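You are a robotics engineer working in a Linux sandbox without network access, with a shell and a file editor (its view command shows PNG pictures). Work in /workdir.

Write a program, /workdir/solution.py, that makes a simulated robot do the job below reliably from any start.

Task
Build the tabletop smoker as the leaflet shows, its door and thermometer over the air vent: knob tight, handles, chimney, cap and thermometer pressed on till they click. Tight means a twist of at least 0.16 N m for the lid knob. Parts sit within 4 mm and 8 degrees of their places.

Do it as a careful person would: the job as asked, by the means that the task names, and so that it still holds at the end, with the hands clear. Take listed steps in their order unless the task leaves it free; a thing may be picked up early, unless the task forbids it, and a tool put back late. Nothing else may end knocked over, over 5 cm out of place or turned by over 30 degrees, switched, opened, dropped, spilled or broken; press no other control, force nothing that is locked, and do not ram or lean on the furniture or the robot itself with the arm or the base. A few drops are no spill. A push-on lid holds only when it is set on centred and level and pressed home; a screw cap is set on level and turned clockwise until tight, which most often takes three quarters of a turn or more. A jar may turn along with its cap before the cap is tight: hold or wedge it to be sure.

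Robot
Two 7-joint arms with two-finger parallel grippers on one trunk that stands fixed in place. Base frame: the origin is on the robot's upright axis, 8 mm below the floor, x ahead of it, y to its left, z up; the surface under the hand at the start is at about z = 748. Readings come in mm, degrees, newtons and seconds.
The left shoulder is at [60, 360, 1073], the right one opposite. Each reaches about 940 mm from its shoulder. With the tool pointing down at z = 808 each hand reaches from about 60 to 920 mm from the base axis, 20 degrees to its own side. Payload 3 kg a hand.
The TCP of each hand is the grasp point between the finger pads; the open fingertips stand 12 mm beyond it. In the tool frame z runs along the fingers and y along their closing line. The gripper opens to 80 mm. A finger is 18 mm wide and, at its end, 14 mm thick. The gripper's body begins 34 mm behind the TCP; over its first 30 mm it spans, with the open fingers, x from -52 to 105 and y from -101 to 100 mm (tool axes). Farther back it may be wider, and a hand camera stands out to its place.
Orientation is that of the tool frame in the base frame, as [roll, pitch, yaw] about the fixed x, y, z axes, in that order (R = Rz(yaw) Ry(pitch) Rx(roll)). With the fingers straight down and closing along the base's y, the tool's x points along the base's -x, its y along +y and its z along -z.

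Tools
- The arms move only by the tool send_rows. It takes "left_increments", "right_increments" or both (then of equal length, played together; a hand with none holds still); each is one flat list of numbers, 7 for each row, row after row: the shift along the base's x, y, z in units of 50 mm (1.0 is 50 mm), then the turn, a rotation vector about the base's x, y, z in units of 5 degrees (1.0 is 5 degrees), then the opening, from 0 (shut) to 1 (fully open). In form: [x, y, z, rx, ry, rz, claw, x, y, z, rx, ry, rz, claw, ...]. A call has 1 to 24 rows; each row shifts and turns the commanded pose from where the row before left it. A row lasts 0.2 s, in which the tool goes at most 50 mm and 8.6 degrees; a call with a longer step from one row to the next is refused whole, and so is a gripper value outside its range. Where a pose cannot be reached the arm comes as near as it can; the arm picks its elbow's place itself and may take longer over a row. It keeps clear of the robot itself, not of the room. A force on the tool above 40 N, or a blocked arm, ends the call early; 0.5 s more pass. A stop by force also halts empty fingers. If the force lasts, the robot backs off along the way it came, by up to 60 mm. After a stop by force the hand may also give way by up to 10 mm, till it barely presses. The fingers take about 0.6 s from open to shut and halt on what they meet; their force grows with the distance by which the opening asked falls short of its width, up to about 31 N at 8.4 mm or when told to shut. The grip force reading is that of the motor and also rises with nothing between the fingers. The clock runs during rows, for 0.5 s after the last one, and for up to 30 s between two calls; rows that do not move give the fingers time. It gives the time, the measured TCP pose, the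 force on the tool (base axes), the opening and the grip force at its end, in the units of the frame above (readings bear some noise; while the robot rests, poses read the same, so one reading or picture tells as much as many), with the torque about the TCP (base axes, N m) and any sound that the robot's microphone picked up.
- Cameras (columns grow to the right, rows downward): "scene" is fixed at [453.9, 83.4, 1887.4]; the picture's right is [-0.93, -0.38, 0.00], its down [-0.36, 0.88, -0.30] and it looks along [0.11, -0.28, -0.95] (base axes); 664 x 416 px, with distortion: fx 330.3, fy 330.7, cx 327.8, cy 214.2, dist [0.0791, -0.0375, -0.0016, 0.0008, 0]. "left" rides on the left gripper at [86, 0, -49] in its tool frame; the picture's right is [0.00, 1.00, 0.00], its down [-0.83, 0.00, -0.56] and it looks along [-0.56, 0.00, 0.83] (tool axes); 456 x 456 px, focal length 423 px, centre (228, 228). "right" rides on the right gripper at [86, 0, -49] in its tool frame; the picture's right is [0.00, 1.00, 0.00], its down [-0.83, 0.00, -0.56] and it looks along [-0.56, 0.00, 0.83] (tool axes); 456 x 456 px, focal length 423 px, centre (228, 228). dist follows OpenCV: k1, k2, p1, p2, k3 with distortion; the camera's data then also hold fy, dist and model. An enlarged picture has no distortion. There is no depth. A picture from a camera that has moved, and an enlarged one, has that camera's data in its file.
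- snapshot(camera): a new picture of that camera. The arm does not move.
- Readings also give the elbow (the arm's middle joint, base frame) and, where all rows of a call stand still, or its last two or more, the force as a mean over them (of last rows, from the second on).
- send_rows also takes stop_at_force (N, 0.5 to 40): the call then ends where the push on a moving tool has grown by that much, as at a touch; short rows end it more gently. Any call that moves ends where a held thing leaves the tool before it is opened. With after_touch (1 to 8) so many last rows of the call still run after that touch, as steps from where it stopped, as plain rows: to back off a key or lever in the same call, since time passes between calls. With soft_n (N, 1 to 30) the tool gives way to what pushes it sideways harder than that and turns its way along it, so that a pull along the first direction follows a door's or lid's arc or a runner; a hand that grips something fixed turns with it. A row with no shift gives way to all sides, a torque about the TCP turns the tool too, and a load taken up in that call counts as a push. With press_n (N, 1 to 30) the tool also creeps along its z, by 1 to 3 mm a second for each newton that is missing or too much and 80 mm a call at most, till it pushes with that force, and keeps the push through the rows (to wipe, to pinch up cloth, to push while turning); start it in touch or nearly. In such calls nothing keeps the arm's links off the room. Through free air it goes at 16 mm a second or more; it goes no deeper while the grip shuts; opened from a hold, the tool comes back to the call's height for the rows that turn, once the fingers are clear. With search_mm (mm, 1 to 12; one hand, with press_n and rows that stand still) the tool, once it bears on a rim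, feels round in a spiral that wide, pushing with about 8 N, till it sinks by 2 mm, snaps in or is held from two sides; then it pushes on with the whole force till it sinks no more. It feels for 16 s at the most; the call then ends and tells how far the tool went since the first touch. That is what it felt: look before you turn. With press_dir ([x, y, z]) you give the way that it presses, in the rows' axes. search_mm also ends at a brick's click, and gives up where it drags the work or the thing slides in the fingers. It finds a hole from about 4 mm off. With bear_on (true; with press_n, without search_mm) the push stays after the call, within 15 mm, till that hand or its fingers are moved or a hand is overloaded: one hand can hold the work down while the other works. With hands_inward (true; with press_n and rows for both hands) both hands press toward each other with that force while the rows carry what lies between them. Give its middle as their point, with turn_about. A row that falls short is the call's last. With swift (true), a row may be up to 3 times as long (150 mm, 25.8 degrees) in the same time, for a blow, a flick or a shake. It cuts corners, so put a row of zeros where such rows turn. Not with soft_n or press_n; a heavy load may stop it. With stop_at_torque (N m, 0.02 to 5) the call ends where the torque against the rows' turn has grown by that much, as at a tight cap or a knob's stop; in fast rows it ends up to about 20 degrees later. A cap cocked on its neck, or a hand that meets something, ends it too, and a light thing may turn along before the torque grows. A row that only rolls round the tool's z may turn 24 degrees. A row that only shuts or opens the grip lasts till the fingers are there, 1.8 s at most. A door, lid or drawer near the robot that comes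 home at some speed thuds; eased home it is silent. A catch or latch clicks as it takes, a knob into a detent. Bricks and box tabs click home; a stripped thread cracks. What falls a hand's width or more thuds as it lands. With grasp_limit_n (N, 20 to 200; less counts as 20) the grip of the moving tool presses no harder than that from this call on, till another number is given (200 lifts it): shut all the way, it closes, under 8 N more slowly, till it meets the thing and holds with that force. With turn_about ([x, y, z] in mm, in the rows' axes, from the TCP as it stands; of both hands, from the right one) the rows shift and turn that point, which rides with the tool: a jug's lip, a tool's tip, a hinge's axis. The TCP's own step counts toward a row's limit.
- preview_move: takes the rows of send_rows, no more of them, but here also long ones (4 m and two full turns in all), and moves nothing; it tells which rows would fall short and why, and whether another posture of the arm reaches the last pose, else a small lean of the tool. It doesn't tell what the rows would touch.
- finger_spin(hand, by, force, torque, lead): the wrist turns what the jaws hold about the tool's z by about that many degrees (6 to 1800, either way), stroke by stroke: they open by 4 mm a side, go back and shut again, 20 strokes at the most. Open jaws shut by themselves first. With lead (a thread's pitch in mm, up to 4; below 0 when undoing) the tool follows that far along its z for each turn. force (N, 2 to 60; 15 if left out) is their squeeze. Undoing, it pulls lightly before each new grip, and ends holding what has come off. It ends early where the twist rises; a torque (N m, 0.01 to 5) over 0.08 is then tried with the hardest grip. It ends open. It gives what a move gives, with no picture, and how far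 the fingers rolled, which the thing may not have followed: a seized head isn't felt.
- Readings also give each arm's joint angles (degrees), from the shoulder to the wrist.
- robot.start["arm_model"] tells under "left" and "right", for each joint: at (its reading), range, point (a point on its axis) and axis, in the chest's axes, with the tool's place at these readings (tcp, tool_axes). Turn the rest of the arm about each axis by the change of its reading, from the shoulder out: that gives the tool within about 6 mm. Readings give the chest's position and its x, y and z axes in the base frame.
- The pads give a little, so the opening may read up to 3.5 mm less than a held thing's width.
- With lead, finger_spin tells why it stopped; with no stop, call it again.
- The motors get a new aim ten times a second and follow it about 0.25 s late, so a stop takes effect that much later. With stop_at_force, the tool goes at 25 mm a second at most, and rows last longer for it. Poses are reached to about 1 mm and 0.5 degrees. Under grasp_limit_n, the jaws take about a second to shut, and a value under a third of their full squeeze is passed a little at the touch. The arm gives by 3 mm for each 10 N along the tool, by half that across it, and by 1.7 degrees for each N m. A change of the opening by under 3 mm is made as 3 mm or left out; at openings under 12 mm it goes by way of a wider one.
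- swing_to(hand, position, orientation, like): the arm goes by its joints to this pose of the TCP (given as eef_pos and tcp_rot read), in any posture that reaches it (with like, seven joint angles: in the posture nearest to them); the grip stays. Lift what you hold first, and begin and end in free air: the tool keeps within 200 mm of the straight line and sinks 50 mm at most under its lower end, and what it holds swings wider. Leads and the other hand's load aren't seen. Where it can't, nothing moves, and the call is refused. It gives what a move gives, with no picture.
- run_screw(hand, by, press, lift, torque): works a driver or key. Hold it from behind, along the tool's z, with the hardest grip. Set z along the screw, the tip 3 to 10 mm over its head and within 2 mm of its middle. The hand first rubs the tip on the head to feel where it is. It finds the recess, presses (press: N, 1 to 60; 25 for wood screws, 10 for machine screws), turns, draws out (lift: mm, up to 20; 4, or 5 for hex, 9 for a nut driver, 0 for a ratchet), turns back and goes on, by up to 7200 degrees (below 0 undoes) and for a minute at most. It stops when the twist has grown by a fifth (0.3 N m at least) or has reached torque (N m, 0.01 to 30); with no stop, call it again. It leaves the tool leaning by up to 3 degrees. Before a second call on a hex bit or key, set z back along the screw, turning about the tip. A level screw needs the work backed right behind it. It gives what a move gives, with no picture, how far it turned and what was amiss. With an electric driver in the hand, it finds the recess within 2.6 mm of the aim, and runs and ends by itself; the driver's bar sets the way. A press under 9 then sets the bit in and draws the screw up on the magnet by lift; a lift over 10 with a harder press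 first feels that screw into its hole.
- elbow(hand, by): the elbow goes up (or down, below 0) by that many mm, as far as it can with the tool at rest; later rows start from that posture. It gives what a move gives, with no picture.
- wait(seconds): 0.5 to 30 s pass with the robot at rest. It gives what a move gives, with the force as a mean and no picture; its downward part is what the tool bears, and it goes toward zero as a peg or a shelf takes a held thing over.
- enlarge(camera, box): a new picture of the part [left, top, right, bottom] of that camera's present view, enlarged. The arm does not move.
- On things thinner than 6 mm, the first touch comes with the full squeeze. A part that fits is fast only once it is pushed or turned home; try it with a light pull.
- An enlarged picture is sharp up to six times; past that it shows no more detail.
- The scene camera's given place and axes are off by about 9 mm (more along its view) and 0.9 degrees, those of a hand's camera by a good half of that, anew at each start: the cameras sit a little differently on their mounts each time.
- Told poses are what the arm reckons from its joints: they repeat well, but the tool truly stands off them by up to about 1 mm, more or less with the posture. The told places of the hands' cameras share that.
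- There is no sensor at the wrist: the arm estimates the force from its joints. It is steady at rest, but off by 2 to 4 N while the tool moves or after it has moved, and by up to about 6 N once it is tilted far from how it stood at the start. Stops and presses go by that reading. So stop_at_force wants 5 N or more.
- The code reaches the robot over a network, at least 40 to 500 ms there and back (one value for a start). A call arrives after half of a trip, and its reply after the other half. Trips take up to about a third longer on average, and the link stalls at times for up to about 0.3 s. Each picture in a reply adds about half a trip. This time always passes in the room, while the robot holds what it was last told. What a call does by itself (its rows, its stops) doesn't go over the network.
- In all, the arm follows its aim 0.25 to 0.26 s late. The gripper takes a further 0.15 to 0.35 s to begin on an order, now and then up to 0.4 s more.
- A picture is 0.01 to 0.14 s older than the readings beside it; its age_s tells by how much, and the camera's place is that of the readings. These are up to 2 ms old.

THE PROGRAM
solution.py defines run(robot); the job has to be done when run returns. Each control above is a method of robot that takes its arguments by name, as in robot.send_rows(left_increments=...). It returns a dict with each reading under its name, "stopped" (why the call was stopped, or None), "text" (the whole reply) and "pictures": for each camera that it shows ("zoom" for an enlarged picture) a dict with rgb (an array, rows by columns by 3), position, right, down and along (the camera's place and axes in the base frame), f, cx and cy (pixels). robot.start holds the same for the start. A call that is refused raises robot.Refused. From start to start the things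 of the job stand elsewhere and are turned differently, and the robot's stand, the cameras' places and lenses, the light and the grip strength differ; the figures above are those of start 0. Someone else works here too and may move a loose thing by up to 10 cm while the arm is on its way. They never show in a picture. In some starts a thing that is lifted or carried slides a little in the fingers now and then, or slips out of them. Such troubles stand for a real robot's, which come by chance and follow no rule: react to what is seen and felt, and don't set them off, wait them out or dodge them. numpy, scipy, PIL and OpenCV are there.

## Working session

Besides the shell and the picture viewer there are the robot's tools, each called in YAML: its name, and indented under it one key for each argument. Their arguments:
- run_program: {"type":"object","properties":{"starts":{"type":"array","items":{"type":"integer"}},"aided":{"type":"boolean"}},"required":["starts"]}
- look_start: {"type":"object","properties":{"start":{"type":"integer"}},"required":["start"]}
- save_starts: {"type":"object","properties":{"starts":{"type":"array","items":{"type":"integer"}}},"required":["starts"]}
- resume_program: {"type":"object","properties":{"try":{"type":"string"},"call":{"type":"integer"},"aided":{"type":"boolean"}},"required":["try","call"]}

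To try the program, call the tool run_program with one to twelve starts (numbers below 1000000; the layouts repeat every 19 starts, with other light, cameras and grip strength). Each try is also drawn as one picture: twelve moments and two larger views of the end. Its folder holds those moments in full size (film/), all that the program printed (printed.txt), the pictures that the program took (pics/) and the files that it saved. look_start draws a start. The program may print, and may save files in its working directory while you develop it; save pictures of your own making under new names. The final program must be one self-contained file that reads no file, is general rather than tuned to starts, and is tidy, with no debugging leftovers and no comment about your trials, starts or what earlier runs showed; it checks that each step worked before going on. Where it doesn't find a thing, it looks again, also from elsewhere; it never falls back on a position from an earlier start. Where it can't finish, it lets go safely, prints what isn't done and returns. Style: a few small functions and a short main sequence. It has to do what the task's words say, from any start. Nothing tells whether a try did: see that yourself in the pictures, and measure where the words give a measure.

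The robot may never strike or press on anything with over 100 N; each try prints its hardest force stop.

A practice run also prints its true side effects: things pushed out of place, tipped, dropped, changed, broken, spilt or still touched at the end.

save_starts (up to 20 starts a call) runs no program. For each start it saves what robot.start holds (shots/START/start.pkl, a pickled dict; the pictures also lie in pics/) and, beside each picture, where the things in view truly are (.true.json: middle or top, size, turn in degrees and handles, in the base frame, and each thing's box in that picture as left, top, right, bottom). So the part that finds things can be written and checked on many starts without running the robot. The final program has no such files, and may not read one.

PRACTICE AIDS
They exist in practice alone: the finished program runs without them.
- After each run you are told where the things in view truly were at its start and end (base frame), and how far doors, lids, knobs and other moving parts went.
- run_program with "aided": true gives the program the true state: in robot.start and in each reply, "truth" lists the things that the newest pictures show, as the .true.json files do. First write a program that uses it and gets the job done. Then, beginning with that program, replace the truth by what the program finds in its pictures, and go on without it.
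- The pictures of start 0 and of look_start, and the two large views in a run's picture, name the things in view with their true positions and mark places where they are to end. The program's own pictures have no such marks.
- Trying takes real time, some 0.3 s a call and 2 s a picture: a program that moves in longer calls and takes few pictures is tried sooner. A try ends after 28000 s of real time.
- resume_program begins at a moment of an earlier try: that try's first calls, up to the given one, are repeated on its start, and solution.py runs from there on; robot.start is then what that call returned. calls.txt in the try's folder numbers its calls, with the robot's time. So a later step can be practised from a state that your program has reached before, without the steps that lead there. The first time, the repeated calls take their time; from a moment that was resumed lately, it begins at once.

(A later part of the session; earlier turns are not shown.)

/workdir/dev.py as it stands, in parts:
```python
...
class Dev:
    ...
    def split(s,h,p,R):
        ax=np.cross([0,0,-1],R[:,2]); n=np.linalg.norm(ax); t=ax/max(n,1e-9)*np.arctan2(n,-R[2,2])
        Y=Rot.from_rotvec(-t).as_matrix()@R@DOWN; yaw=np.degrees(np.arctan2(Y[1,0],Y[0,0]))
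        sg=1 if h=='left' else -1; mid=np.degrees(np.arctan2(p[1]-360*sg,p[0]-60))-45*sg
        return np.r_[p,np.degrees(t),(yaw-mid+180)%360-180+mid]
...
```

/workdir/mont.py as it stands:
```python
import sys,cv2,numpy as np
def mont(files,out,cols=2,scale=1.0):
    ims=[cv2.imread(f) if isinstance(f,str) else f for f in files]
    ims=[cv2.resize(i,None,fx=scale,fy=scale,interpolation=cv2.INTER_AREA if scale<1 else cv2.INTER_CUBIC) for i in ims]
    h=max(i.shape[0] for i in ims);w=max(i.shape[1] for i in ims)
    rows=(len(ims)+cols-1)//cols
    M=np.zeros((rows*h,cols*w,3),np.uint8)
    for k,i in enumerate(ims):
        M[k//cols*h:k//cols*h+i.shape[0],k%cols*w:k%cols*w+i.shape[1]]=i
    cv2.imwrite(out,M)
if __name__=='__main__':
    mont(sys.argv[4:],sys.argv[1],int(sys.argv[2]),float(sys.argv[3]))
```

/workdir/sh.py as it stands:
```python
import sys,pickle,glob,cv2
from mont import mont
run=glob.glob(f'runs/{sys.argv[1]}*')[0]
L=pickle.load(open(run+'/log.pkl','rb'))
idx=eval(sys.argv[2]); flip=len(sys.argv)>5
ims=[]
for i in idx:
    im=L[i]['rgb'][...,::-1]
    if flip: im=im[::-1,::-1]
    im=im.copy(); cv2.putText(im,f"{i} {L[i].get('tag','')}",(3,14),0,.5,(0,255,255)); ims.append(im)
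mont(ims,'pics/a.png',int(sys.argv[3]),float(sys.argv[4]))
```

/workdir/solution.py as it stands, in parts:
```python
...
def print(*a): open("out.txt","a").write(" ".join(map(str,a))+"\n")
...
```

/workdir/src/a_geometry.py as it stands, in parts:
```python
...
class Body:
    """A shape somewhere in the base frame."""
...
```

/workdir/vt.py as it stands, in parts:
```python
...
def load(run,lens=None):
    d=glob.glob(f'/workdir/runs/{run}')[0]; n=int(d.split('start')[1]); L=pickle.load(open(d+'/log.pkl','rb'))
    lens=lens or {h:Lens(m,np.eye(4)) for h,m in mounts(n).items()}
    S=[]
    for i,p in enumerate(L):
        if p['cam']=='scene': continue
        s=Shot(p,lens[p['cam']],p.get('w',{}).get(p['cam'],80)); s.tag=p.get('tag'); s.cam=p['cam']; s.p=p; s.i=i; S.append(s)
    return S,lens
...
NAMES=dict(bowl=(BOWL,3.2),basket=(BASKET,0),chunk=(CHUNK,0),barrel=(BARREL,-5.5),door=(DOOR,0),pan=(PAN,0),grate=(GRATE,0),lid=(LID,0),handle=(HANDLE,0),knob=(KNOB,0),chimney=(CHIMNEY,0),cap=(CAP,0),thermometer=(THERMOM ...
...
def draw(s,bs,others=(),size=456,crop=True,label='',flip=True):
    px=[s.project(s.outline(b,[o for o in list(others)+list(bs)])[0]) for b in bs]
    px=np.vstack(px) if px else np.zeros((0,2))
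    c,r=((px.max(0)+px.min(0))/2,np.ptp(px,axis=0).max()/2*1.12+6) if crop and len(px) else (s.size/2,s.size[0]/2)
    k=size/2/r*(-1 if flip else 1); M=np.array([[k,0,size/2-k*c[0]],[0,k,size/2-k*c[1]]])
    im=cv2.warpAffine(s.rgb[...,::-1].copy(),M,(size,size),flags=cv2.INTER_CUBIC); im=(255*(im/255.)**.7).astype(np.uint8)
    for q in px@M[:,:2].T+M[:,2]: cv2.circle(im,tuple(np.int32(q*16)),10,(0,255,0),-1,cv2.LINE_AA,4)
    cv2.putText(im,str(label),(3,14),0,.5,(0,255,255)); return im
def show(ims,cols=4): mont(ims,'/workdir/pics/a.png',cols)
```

```bash
cd /workdir && python3 -c "
import pickle
for r in ('010','011'):
    L=pickle.load(open(f'runs/{r}_start0/log.pkl','rb')); print(r,[(i,p['cam'][0],p['tag']) for i,p in enumerate(L)])"
```

```text
010 [(0, 'l', 'basket'), (1, 'l', 'chunk'), (2, 'l', 'barrel'), (3, 'l', 'barrel'), (4, 'l', 'door'), (5, 'r', ''), (6, 'r', ''), (7, 'l', 'door'), (8, 'l', 'side'), (9, 'r', ''), (10, 'l', 'side'), (11, 'l', 'side'), (12, 'l', 'side'), (13, 'l', 'side'), (14, 'l', 'side')]
011 [(0, 'l', 'side'), (1, 'r', ''), (2, 'r', 'side'), (3, 'r', 'side'), (4, 'l', 'pan'), (5, 'l', 'grate'), (6, 'l', 'smoker lid'), (7, 'l', 'knob'), (8, 'l', 'knob'), (9, 'l', 'knob'), (10, 'l', 'knob')]
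```

```bash
cd /workdir && python3 sh.py 010 "[3,7,9,10,12,14]" 3 1 f
```

```text
(no output)
```

View /workdir/pics/a.png

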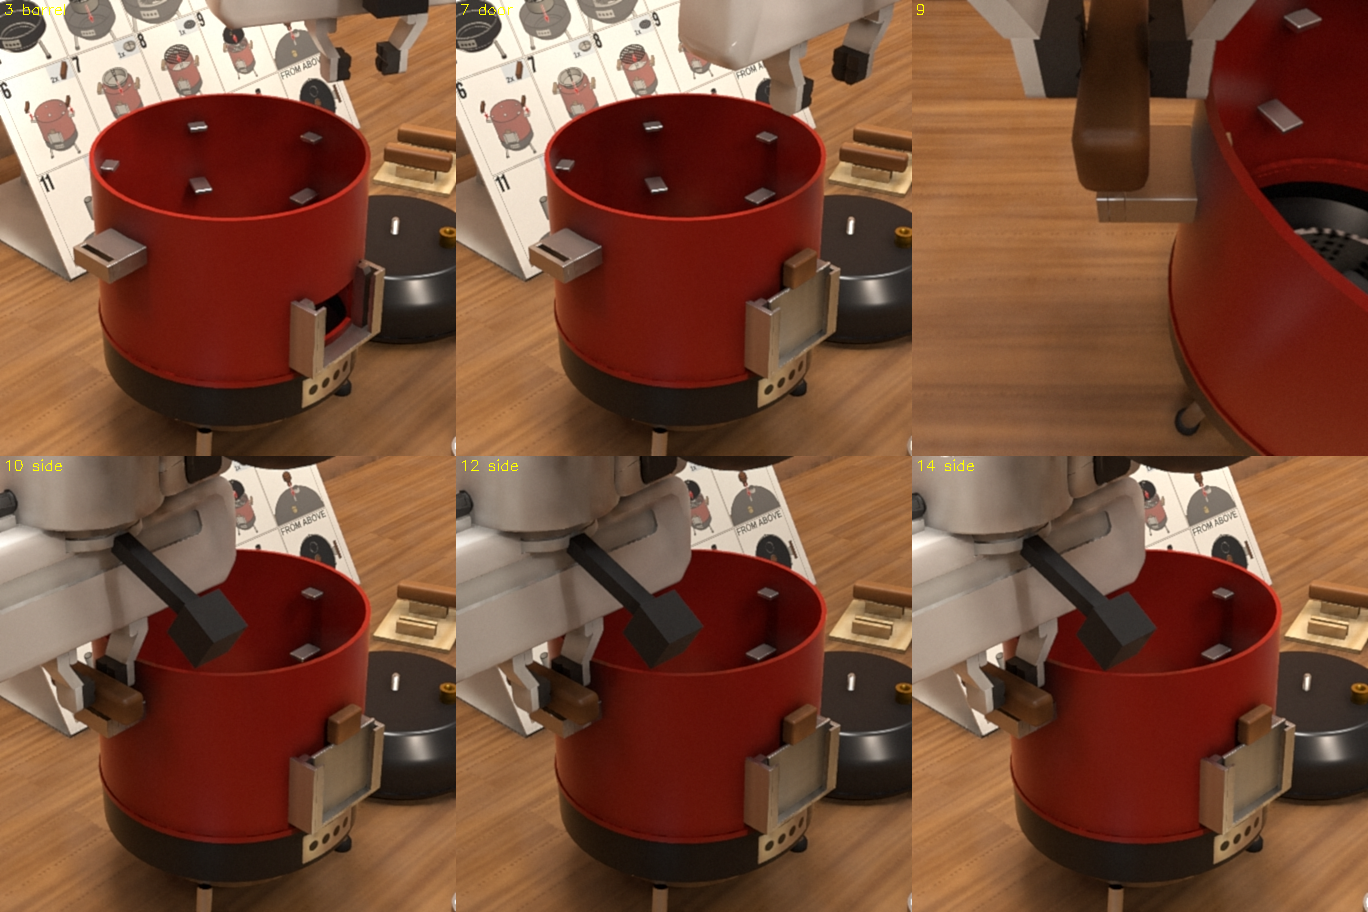

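```bash
cd /workdir && sed -n '/^def run/,$p' runs/013_start0/solution.py | cut -c1-260; cut -c1-150 runs/013_start0/printed.txt | head -70
```

```text
def run(robot):
    d=Dev(robot); t=time.time(); h='right'; Z=748.4; Y=-29; d.open[h]=0; d.upd(robot.wait(seconds=.5))
    B=lambda x,y,z: np.array([647,-296.7,Z])+Rz(Y)@[x,y,z]
    bx=[128,148,328,348]
    z=d.pose(h)[0][2]-Z
    d.leave(h,45,1130); p=B(0,0,1130-Z)
    d.upd(robot.swing_to(hand=h,position=list(p),orientation=list(Rot.from_matrix(ori(60)).as_euler('xyz',degrees=True)),like=[float(x) for x in posture(h,p,ori(60))[0]]))
    done=False
    for k in range(9):
        p=B(0,0,z)
        d.open[h]=42/80; d.rows(h,[[0,0,0]]*2); d.go(h,p,ori(165)); d.open[h]=0; d.rows(h,[[0,0,0]]*2); d.st(h,'gripped')
        d.rows(h,[[0,0,0]]*4,press_n=8,bear_on=True); d.s(h,'pressed')
        for j in range(4):
            r=d.rows(h,[[0,0,0,0,0,-6]]*10,press_n=8,bear_on=True,stop_at_torque=.5); d.st(h,(k,j))
            if r['stopped']: done=True; break
        z=d.pose(h)[0][2]-Z
        d.tr('knob','smoker lid',cam='left',box=bx)
        if done: break
    for k in range(12):
        d.rows(h,[[0,0,0,0,0,-1.5]]*2,press_n=8+k,bear_on=True); d.s(h,d.last[h+'_tcp_rot'][2])
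        if k%3==2: d.tr('knob','smoker lid','barrel',cam='left',box=bx)
    d.leave(h,45,1130)
    d.save(); print(time.time()-t)
gripped 332.4 [646.7, -296.4, 1050.2] [180.0, 0.3, -15.1] F [0.7, -0.1, 0.6] T [-0.05, 0.1, 0.14] w 28.8 30.8 q [-1.4, 8.5, 7.9, 110.9, -1.2, 61.0, -1
pressed [646.7, -296.4, 1050.1] F [-1.1, -0.4, 7.7] T [-0.02, 0.12, 0.16] w 28.8 []
(0, 0) 336.6 [647.2, -296.0, 1049.7] [-179.8, 0.2, -75.0] F [0.0, -1.1, 6.8] T [0.15, -0.05, 0.17] w 28.8 30.7 q [1.8, 8.3, 4.5, 111.2, -0.5, 60.3, -9
(0, 1) 339.3 [647.6, -296.1, 1049.5] [-179.6, 0.4, -134.8] F [2.3, -0.4, 7.8] T [0.21, 0.09, 0.03] w 28.8 31.1 q [5.1, 8.2, 1.2, 111.5, -0.2, 59.8, -3
(0, 2) 342.0 [647.6, -296.8, 1049.1] [-179.9, 0.6, 165.0] F [2.2, -0.7, 7.2] T [0.26, 0.1, 0.03] w 28.8 31.2 q [8.4, 8.2, -2.2, 111.6, 0.0, 59.7, 21.1
(0, 3) 344.7 [647.4, -297.1, 1048.9] [179.8, 0.3, 104.9] F [-0.9, -0.1, 7.2] T [0.01, 0.1, 0.13] w 28.8 31.2 q [11.6, 8.4, -5.7, 111.3, 0.7, 60.2, 80.
   TRUE smoker lid [647.0, -297.0, 995.0] -28.0 0 [960.0, 1030.0]
   TRUE lid knob [647.0, -297.0, 1037.0] 47.0 0 [1020.0, 1054.0]
gripped 356.3 [646.9, -296.9, 1047.5] [179.9, -0.2, -14.9] F [0.1, 0.2, 1.1] T [0.0, -0.09, -0.02] w 28.6 30.7 q [-2.9, 8.5, 9.5, 111.5, -1.8, 60.0, -
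pressed [646.9, -296.9, 1047.4] F [-2.0, -0.1, 8.4] T [0.04, -0.03, 0.01] w 28.6 []
(1, 0) 360.5 [647.1, -296.8, 1047.2] [-179.9, -0.3, -75.0] F [-1.2, -2.1, 8.2] T [0.09, 0.02, 0.13] w 28.8 30.2 q [0.6, 8.5, 5.9, 111.4, -1.3, 60.0, -
(1, 1) 363.2 [647.3, -296.9, 1047.0] [-179.8, 0.1, -135.0] F [-2.7, -0.6, 7.1] T [0.0, -0.14, 0.19] w 28.8 31.4 q [3.9, 8.5, 2.3, 111.4, -0.5, 59.9, -
(1, 2) 365.9 [647.4, -297.0, 1046.9] [-180.0, 0.1, 165.3] F [-2.0, -1.2, 8.0] T [0.08, 0.0, 0.22] w 28.8 30.7 q [7.3, 8.5, -1.2, 111.4, 0.2, 60.0, 20.
(1, 3) 368.6 [647.2, -297.2, 1046.7] [179.9, 0.0, 105.0] F [-1.4, -0.8, 7.3] T [-0.01, -0.01, 0.01] w 28.8 31.5 q [10.7, 8.5, -4.9, 111.4, 0.9, 60.0, 
   TRUE smoker lid [647.0, -297.0, 995.0] -29.0 0 [960.0, 1030.0]
   TRUE lid knob [647.0, -297.0, 1036.0] 165.0 0 [1019.0, 1053.0]
gripped 379.8 [646.8, -296.5, 1046.1] [-179.8, -0.2, -15.0] F [0.2, -0.8, 0.5] T [0.15, 0.02, 0.07] w 29.0 31.1 q [-3.7, 8.5, 10.3, 111.7, -1.6, 59.7,
pressed [646.8, -296.5, 1046.1] F [-2.1, -1.1, 7.6] T [0.13, 0.06, 0.05] w 29.0 []
(2, 0) 384.0 [647.1, -296.2, 1045.9] [-179.7, -0.3, -74.7] F [-0.4, -0.9, 7.5] T [0.07, 0.11, 0.09] w 29.0 30.5 q [-0.2, 8.5, 6.7, 111.7, -1.4, 59.5, 
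(2, 1) 386.8 [647.5, -296.4, 1045.9] [-179.6, 0.1, -134.9] F [-0.4, 1.0, 9.1] T [-0.09, -0.27, -0.03] w 29.0 30.9 q [3.3, 8.5, 3.1, 111.6, -0.7, 59.6,
(2, 2) 389.5 [647.5, -296.9, 1045.6] [180.0, 0.2, 165.1] F [0.0, 0.2, 7.3] T [0.0, -0.2, -0.03] w 29.0 30.8 q [6.7, 8.6, -0.6, 111.5, 0.0, 59.7, 21.0]
(2, 3) 392.6 [647.2, -297.0, 1045.4] [179.9, -0.1, 105.3] F [2.3, 0.8, 8.3] T [-0.03, 0.03, 0.07] w 29.0 31.0 q [10.1, 8.6, -4.2, 111.4, 0.9, 59.9, 80
   TRUE smoker lid [647.0, -297.0, 995.0] -29.0 0 [960.0, 1030.0]
   TRUE lid knob [647.0, -297.0, 1035.0] -74.0 0 [1018.0, 1053.0]
gripped 403.6 [646.8, -296.8, 1044.2] [179.7, -0.3, -15.5] F [0.1, 0.1, 0.3] T [0.11, -0.23, 0.17] w 28.6 30.1 q [-4.5, 8.7, 11.3, 111.7, -2.4, 59.6, 
pressed [646.9, -296.8, 1044.1] F [-2.4, -0.3, 7.4] T [0.17, -0.26, 0.1] w 28.6 []
(3, 0) 407.8 [647.2, -296.5, 1043.8] [-179.9, -0.2, -75.0] F [-0.8, -1.1, 6.8] T [0.12, 0.13, 0.05] w 28.6 31.1 q [-0.9, 8.7, 7.5, 111.7, -1.6, 59.5, 
(3, 1) 410.5 [647.6, -296.3, 1043.4] [-179.8, 0.2, -135.2] F [1.2, -0.9, 6.9] T [0.03, -0.04, 0.24] w 28.6 30.7 q [2.6, 8.7, 3.7, 111.7, -0.6, 59.4, -
(3, 2) 413.2 [647.7, -296.7, 1043.3] [180.0, 0.3, 164.6] F [2.3, 0.2, 7.4] T [0.01, -0.01, 0.09] w 28.6 30.7 q [6.2, 8.7, 0.0, 111.7, -0.1, 59.3, 21.6
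(3, 3) 415.9 [647.3, -297.2, 1043.2] [179.7, 0.1, 104.6] F [-1.7, -3.1, 8.4] T [0.21, 0.06, 0.09] w 28.6 30.8 q [9.7, 8.7, -3.7, 111.8, 0.6, 59.3, 81.
   TRUE smoker lid [647.0, -297.0, 995.0] -29.0 0 [960.0, 1030.0]
   TRUE lid knob [647.0, -297.0, 1035.0] 47.0 0 [1018.0, 1052.0]
gripped 426.6 [647.3, -296.7, 1041.8] [-179.9, -0.4, -14.9] F [1.2, 0.1, 0.6] T [0.05, -0.11, 0.1] w 29.8 31.0 q [-5.1, 8.8, 11.8, 112.1, -2.1, 58.9, 
pressed [647.3, -296.7, 1041.8] F [-0.8, -0.5, 7.7] T [0.04, -0.04, 0.1] w 29.8 []
(4, 0) 430.8 [647.5, -296.5, 1041.6] [-179.7, -0.4, -74.8] F [2.7, 1.2, 7.8] T [-0.07, -0.04, 0.09] w 29.8 30.7 q [-1.3, 8.8, 7.9, 112.0, -1.8, 59.0, 
(4, 1) 433.5 [647.6, -296.6, 1041.4] [-179.6, -0.1, -135.1] F [0.5, 0.5, 9.4] T [0.01, -0.16, 0.08] w 29.8 30.7 q [2.3, 8.9, 4.1, 111.8, -1.2, 59.2, -
(4, 2) 436.2 [647.6, -297.0, 1041.2] [-179.7, 0.1, 165.2] F [-2.2, 0.6, 7.4] T [-0.17, -0.07, 0.02] w 29.8 30.6 q [5.9, 9.0, 0.4, 111.6, -0.4, 59.5, 2
(4, 3) 438.9 [647.1, -297.2, 1040.8] [-179.8, 0.0, 105.0] F [-1.4, 0.1, 8.5] T [-0.03, -0.07, 0.13] w 29.8 31.3 q [9.5, 9.0, -3.5, 111.5, 0.6, 59.7, 8
   TRUE smoker lid [647.0, -297.0, 995.0] -28.0 0 [960.0, 1030.0]
   TRUE lid knob [647.0, -297.0, 1034.0] 166.0 0 [1017.0, 1051.0]
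gripped 449.8 [646.9, -296.3, 1039.3] [179.8, -0.3, -15.1] F [0.9, -2.1, -0.2] T [0.12, 0.02, 0.05] w 30.1 31.0 q [-5.6, 9.0, 12.4, 112.1, -2.6, 59.0,
pressed [646.9, -296.3, 1039.3] F [-0.7, -2.6, 8.8] T [0.11, 0.09, 0.01] w 30.1 []
(5, 0) 454.4 [647.8, -295.2, 1039.4] [-180.0, -0.4, -75.1] F [2.8, 2.4, 7.4] T [-0.21, -0.04, 0.12] w 30.1 31.5 q [-1.7, 9.1, 8.5, 111.8, -2.0, 59.1, 
(5, 1) 457.1 [648.9, -295.9, 1039.0] [-179.9, -0.2, -134.9] F [4.2, 1.1, 9.2] T [0.08, -0.01, 0.0] w 30.1 30.9 q [2.0, 9.3, 4.5, 111.4, -1.1, 59.4, -3
(5, 2) 459.8 [648.6, -297.8, 1039.0] [180.0, 0.1, 165.1] F [2.4, -0.8, 8.4] T [-0.07, 0.03, 0.17] w 30.1 30.8 q [5.5, 9.2, 0.5, 111.7, -0.2, 59.0, 21.
(5, 3) 462.5 [647.4, -297.5, 1038.9] [179.9, 0.0, 105.4] F [-0.4, -1.4, 8.8] T [-0.24, -0.06, 0.34] w 30.1 30.9 q [9.2, 9.0, -3.3, 111.9, 0.7, 59.0, 8
   TRUE smoker lid [647.0, -295.0, 995.0] -29.0 0 [960.0, 1030.0]
   TRUE lid knob [647.0, -295.0, 1033.0] -72.0 0 [1016.0, 1051.0]
gripped 473.5 [646.5, -296.6, 1037.6] [-180.0, -0.2, -14.7] F [2.2, -0.3, 0.3] T [0.1, 0.0, 0.26] w 29.4 31.6 q [-6.0, 9.0, 12.7, 112.4, -2.4, 58.6, -
pressed [646.5, -296.6, 1037.6] F [-0.1, -0.9, 7.8] T [0.07, 0.07, 0.3] w 29.4 []
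(6, 0) 478.1 [646.7, -296.5, 1033.5] [-179.9, -0.1, -74.3] F [0.6, 0.6, 7.5] T [0.0, 0.07, 0.36] w 29.6 30.8 q [-2.1, 9.3, 8.7, 112.5, -1.7, 58.2, -98
(6, 1) 481.3 [648.2, -295.8, 1028.6] [179.9, 0.2, -134.8] F [6.5, 2.9, 4.9] T [-0.03, 0.07, 0.2] w 23.7 30.7 q [1.8, 9.7, 4.6, 112.6, -0.7, 57.7, -38.
(6, 2) 483.9 [648.5, -297.1, 1028.8] [179.9, 0.2, -174.5] F [-1.5, -0.3, 2.0] T [0.0, -0.15, 0.1] w 23.7 31.0 q [4.4, 9.7, 1.8, 112.6, -0.2, 57.6, 0.7
   TRUE smoker lid [646.0, -297.0, 995.0] 232.0 0 [960.0, 1030.0]
   TRUE lid knob [646.0, -297.0, 1034.0] 187.0 0 [1017.0, 1051.0]
-176.6 [649.1, -296.8, 1028.6] F [-1.7, -1.0, 10.2] T [0.11, -0.02, 0.46] w 23.7 ['stops so far: 1, the hardest at 42 N']
-179.4 [649.3, -296.9, 1028.6] F [0.5, -1.8, 8.4] T [0.12, 0.19, 0.38] w 23.7 ['stops so far: 1, the hardest at 42 N']
177.2 [649.6, -297.0, 1028.6] F [-0.8, -1.6, 10.6] T [0.07, 0.1, 0.4] w 23.7 ['stops so far: 1, the hardest at 42 N']
   TRUE smoker barrel [643.0, -293.0, 902.0] -37.0 0 [836.0, 968.0]
   TRUE smoker lid [647.0, -297.0, 995.0] 224.0 0 [960.0, 1030.0]
   TRUE lid knob [647.0, -297.0, 1034.0] 179.0 0 [1017.0, 1051.0]
174.6 [649.6, -297.0, 1028.6] F [1.0, 0.1, 11.2] T [0.03, 0.16, 0.43] w 23.7 ['stops so far: 1, the hardest at 42 N']
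171.6 [649.6, -297.0, 1028.6] F [-1.0, -1.1, 12.5] T [0.03, 0.14, 0.31] w 23.7 ['stops so far: 1, the hardest at 42 N']
168.7 [649.8, -296.7, 1028.6] F [-1.3, -0.8, 15.3] T [0.17, -0.04, 0.44] w 23.7 ['stops so far: 1, the hardest at 42 N']
   TRUE smoker barrel [643.0, -293.0, 902.0] -37.0 0 [836.0, 968.0]
   TRUE smoker lid [647.0, -296.0, 995.0] 216.0 0 [960.0, 1030.0]
   TRUE lid knob [647.0, -296.0, 1034.0] 170.0 0 [1017.0, 1051.0]
165.6 [650.0, -296.6, 1028.6] F [-1.9, -0.8, 12.8] T [0.18, -0.24, 0.47] w 23.7 ['stops so far: 1, the hardest at 42 N']
162.6 [650.1, -296.5, 1028.6] F [0.3, -0.1, 15.6] T [0.0, 0.05, 0.54] w 23.7 ['stops so far: 1, the hardest at 42 N']
159.8 [650.2, -296.4, 1028.6] F [-0.2, -1.5, 16.8] T [0.07, 0.07, 0.65] w 23.7 ['stops so far: 1, the hardest at 42 N']
```

```bash
cd /workdir && df -h . | tail -1; ls runs/016_start11/pics | head -8; du -sh runs/016_start11/*; head -5 runs/016_start11/calls.txt | cut -c1-200; python3 -c "
import pickle,cv2,glob,numpy as np
L=pickle.load(open('runs/016_start11/log.pkl','rb')); F=sorted(glob.glob('runs/016_start11/pics/*.png')); print(len(L),len(F),F[3:6])
print(abs(cv2.imread(F[-1])[...,::-1].astype(int)-L[-1]['rgb']).max()); print({k:v for k,v in L[-1].items() if k not in('rgb','truth','tools','q')}); print(L[-1]['truth'][0])"; cat mont.py; grep -h "STOP" runs/01[0-4]*/printed.txt | sort | uniq -c | sort -rn | head; grep -h -i "stopped" runs/01[0-4]*/calls.txt | cut -c1-330 | head -5
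```

```text
/dev/vda        252G  2.0G   80G   3% /
000_left.json
000_left.png
000_right.json
000_right.png
000_scene.json
000_scene.png
006_scene.json
006_scene.png
4.0K	runs/016_start11/calls.txt
3.5M	runs/016_start11/film
1.6M	runs/016_start11/film.png
17M	runs/016_start11/log.pkl
8.0K	runs/016_start11/out.txt
7.8M	runs/016_start11/pics
0	runs/016_start11/printed.txt
8.0K	runs/016_start11/solution.py
4.0K	runs/016_start11/truth.pkl
1 1.2 s send_rows
2 4.9 s send_rows
3 6.3 s send_rows
4 8.7 s send_rows
5 8.8 s snapshot
27 30 ['runs/016_start11/pics/006_scene.png', 'runs/016_start11/pics/009_left.png', 'runs/016_start11/pics/013_left.png']
0
{'position': array([ 544.6, -209.5, 1040.1]), 'right': array([-0.294 ,  0.9558, -0.0042]), 'down': array([0.7909, 0.2458, 0.5604]), 'along': array([ 0.5367,  0.1616, -0.8282]), 'f': 422.8, 'cx': 228.0, 'cy': 228.0, 'age_s': 0.035, 'cam': 'right', 'tag': 'fire bowl', 'w': {'left': 79.9, 'right': 79.9}}
{'name': 'fire bowl', 'centre': [700.0, -161.0, 790.0], 'size': [179.0, 186.0, 101.0], 'yaw': -115.0, 'tilt': 0, 'foot_top_z': [740.0, 841.0]}
import sys,cv2,numpy as np
def mont(files,out,cols=2,scale=1.0):
    ims=[cv2.imread(f) if isinstance(f,str) else f for f in files]
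    ims=[cv2.resize(i,None,fx=scale,fy=scale,interpolation=cv2.INTER_AREA if scale<1 else cv2.INTER_CUBIC) for i in ims]
    h=max(i.shape[0] for i in ims);w=max(i.shape[1] for i in ims)
    rows=(len(ims)+cols-1)//cols
    M=np.zeros((rows*h,cols*w,3),np.uint8)
    for k,i in enumerate(ims):
        M[k//cols*h:k//cols*h+i.shape[0],k%cols*w:k%cols*w+i.shape[1]]=i
    cv2.imwrite(out,M)
if __name__=='__main__':
    mont(sys.argv[4:],sys.argv[1],int(sys.argv[2]),float(sys.argv[3]))
     10 STOP stopped in row 1 (right hand): the force on the tool changed by as much as 
      2 STOP stopped in row 12 (right hand): the force on the tool changed by as much as
      1 STOP stopped in row 9 (right hand): the force on the tool changed by as much as 
      1 STOP stopped in row 8 (right hand): the force on the tool changed by as much as 
      1 STOP stopped in row 3 (right hand): the force on the tool changed by as much as 
      1 STOP stopped in row 2 (right hand): the force on the tool changed by as much as 
      1 STOP stopped in row 10 (right hand): the force on the tool changed by as much as
```

```bash
cd /workdir && cat > t6.py <<'E'
from vt import *
C=pickle.load(open('ref.pkl','rb')); ims=[]
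for r in ['016_start8','016_start13']:
    A,l=load(r)
    for h in l: l[h].error=C[r]['err'][h]
    for s in A[14:]:
        k=s.tag.split()[-1]
        if k in('barrel','pan'):
            b=Body(NAMES[k][0],C[r]['W'][k]); fit(b,[s],STANDING); ims.append(draw(s,[b],size=640,label=k))
show(ims,2)
E
python3 t6.py
```

```text
(no output)
```

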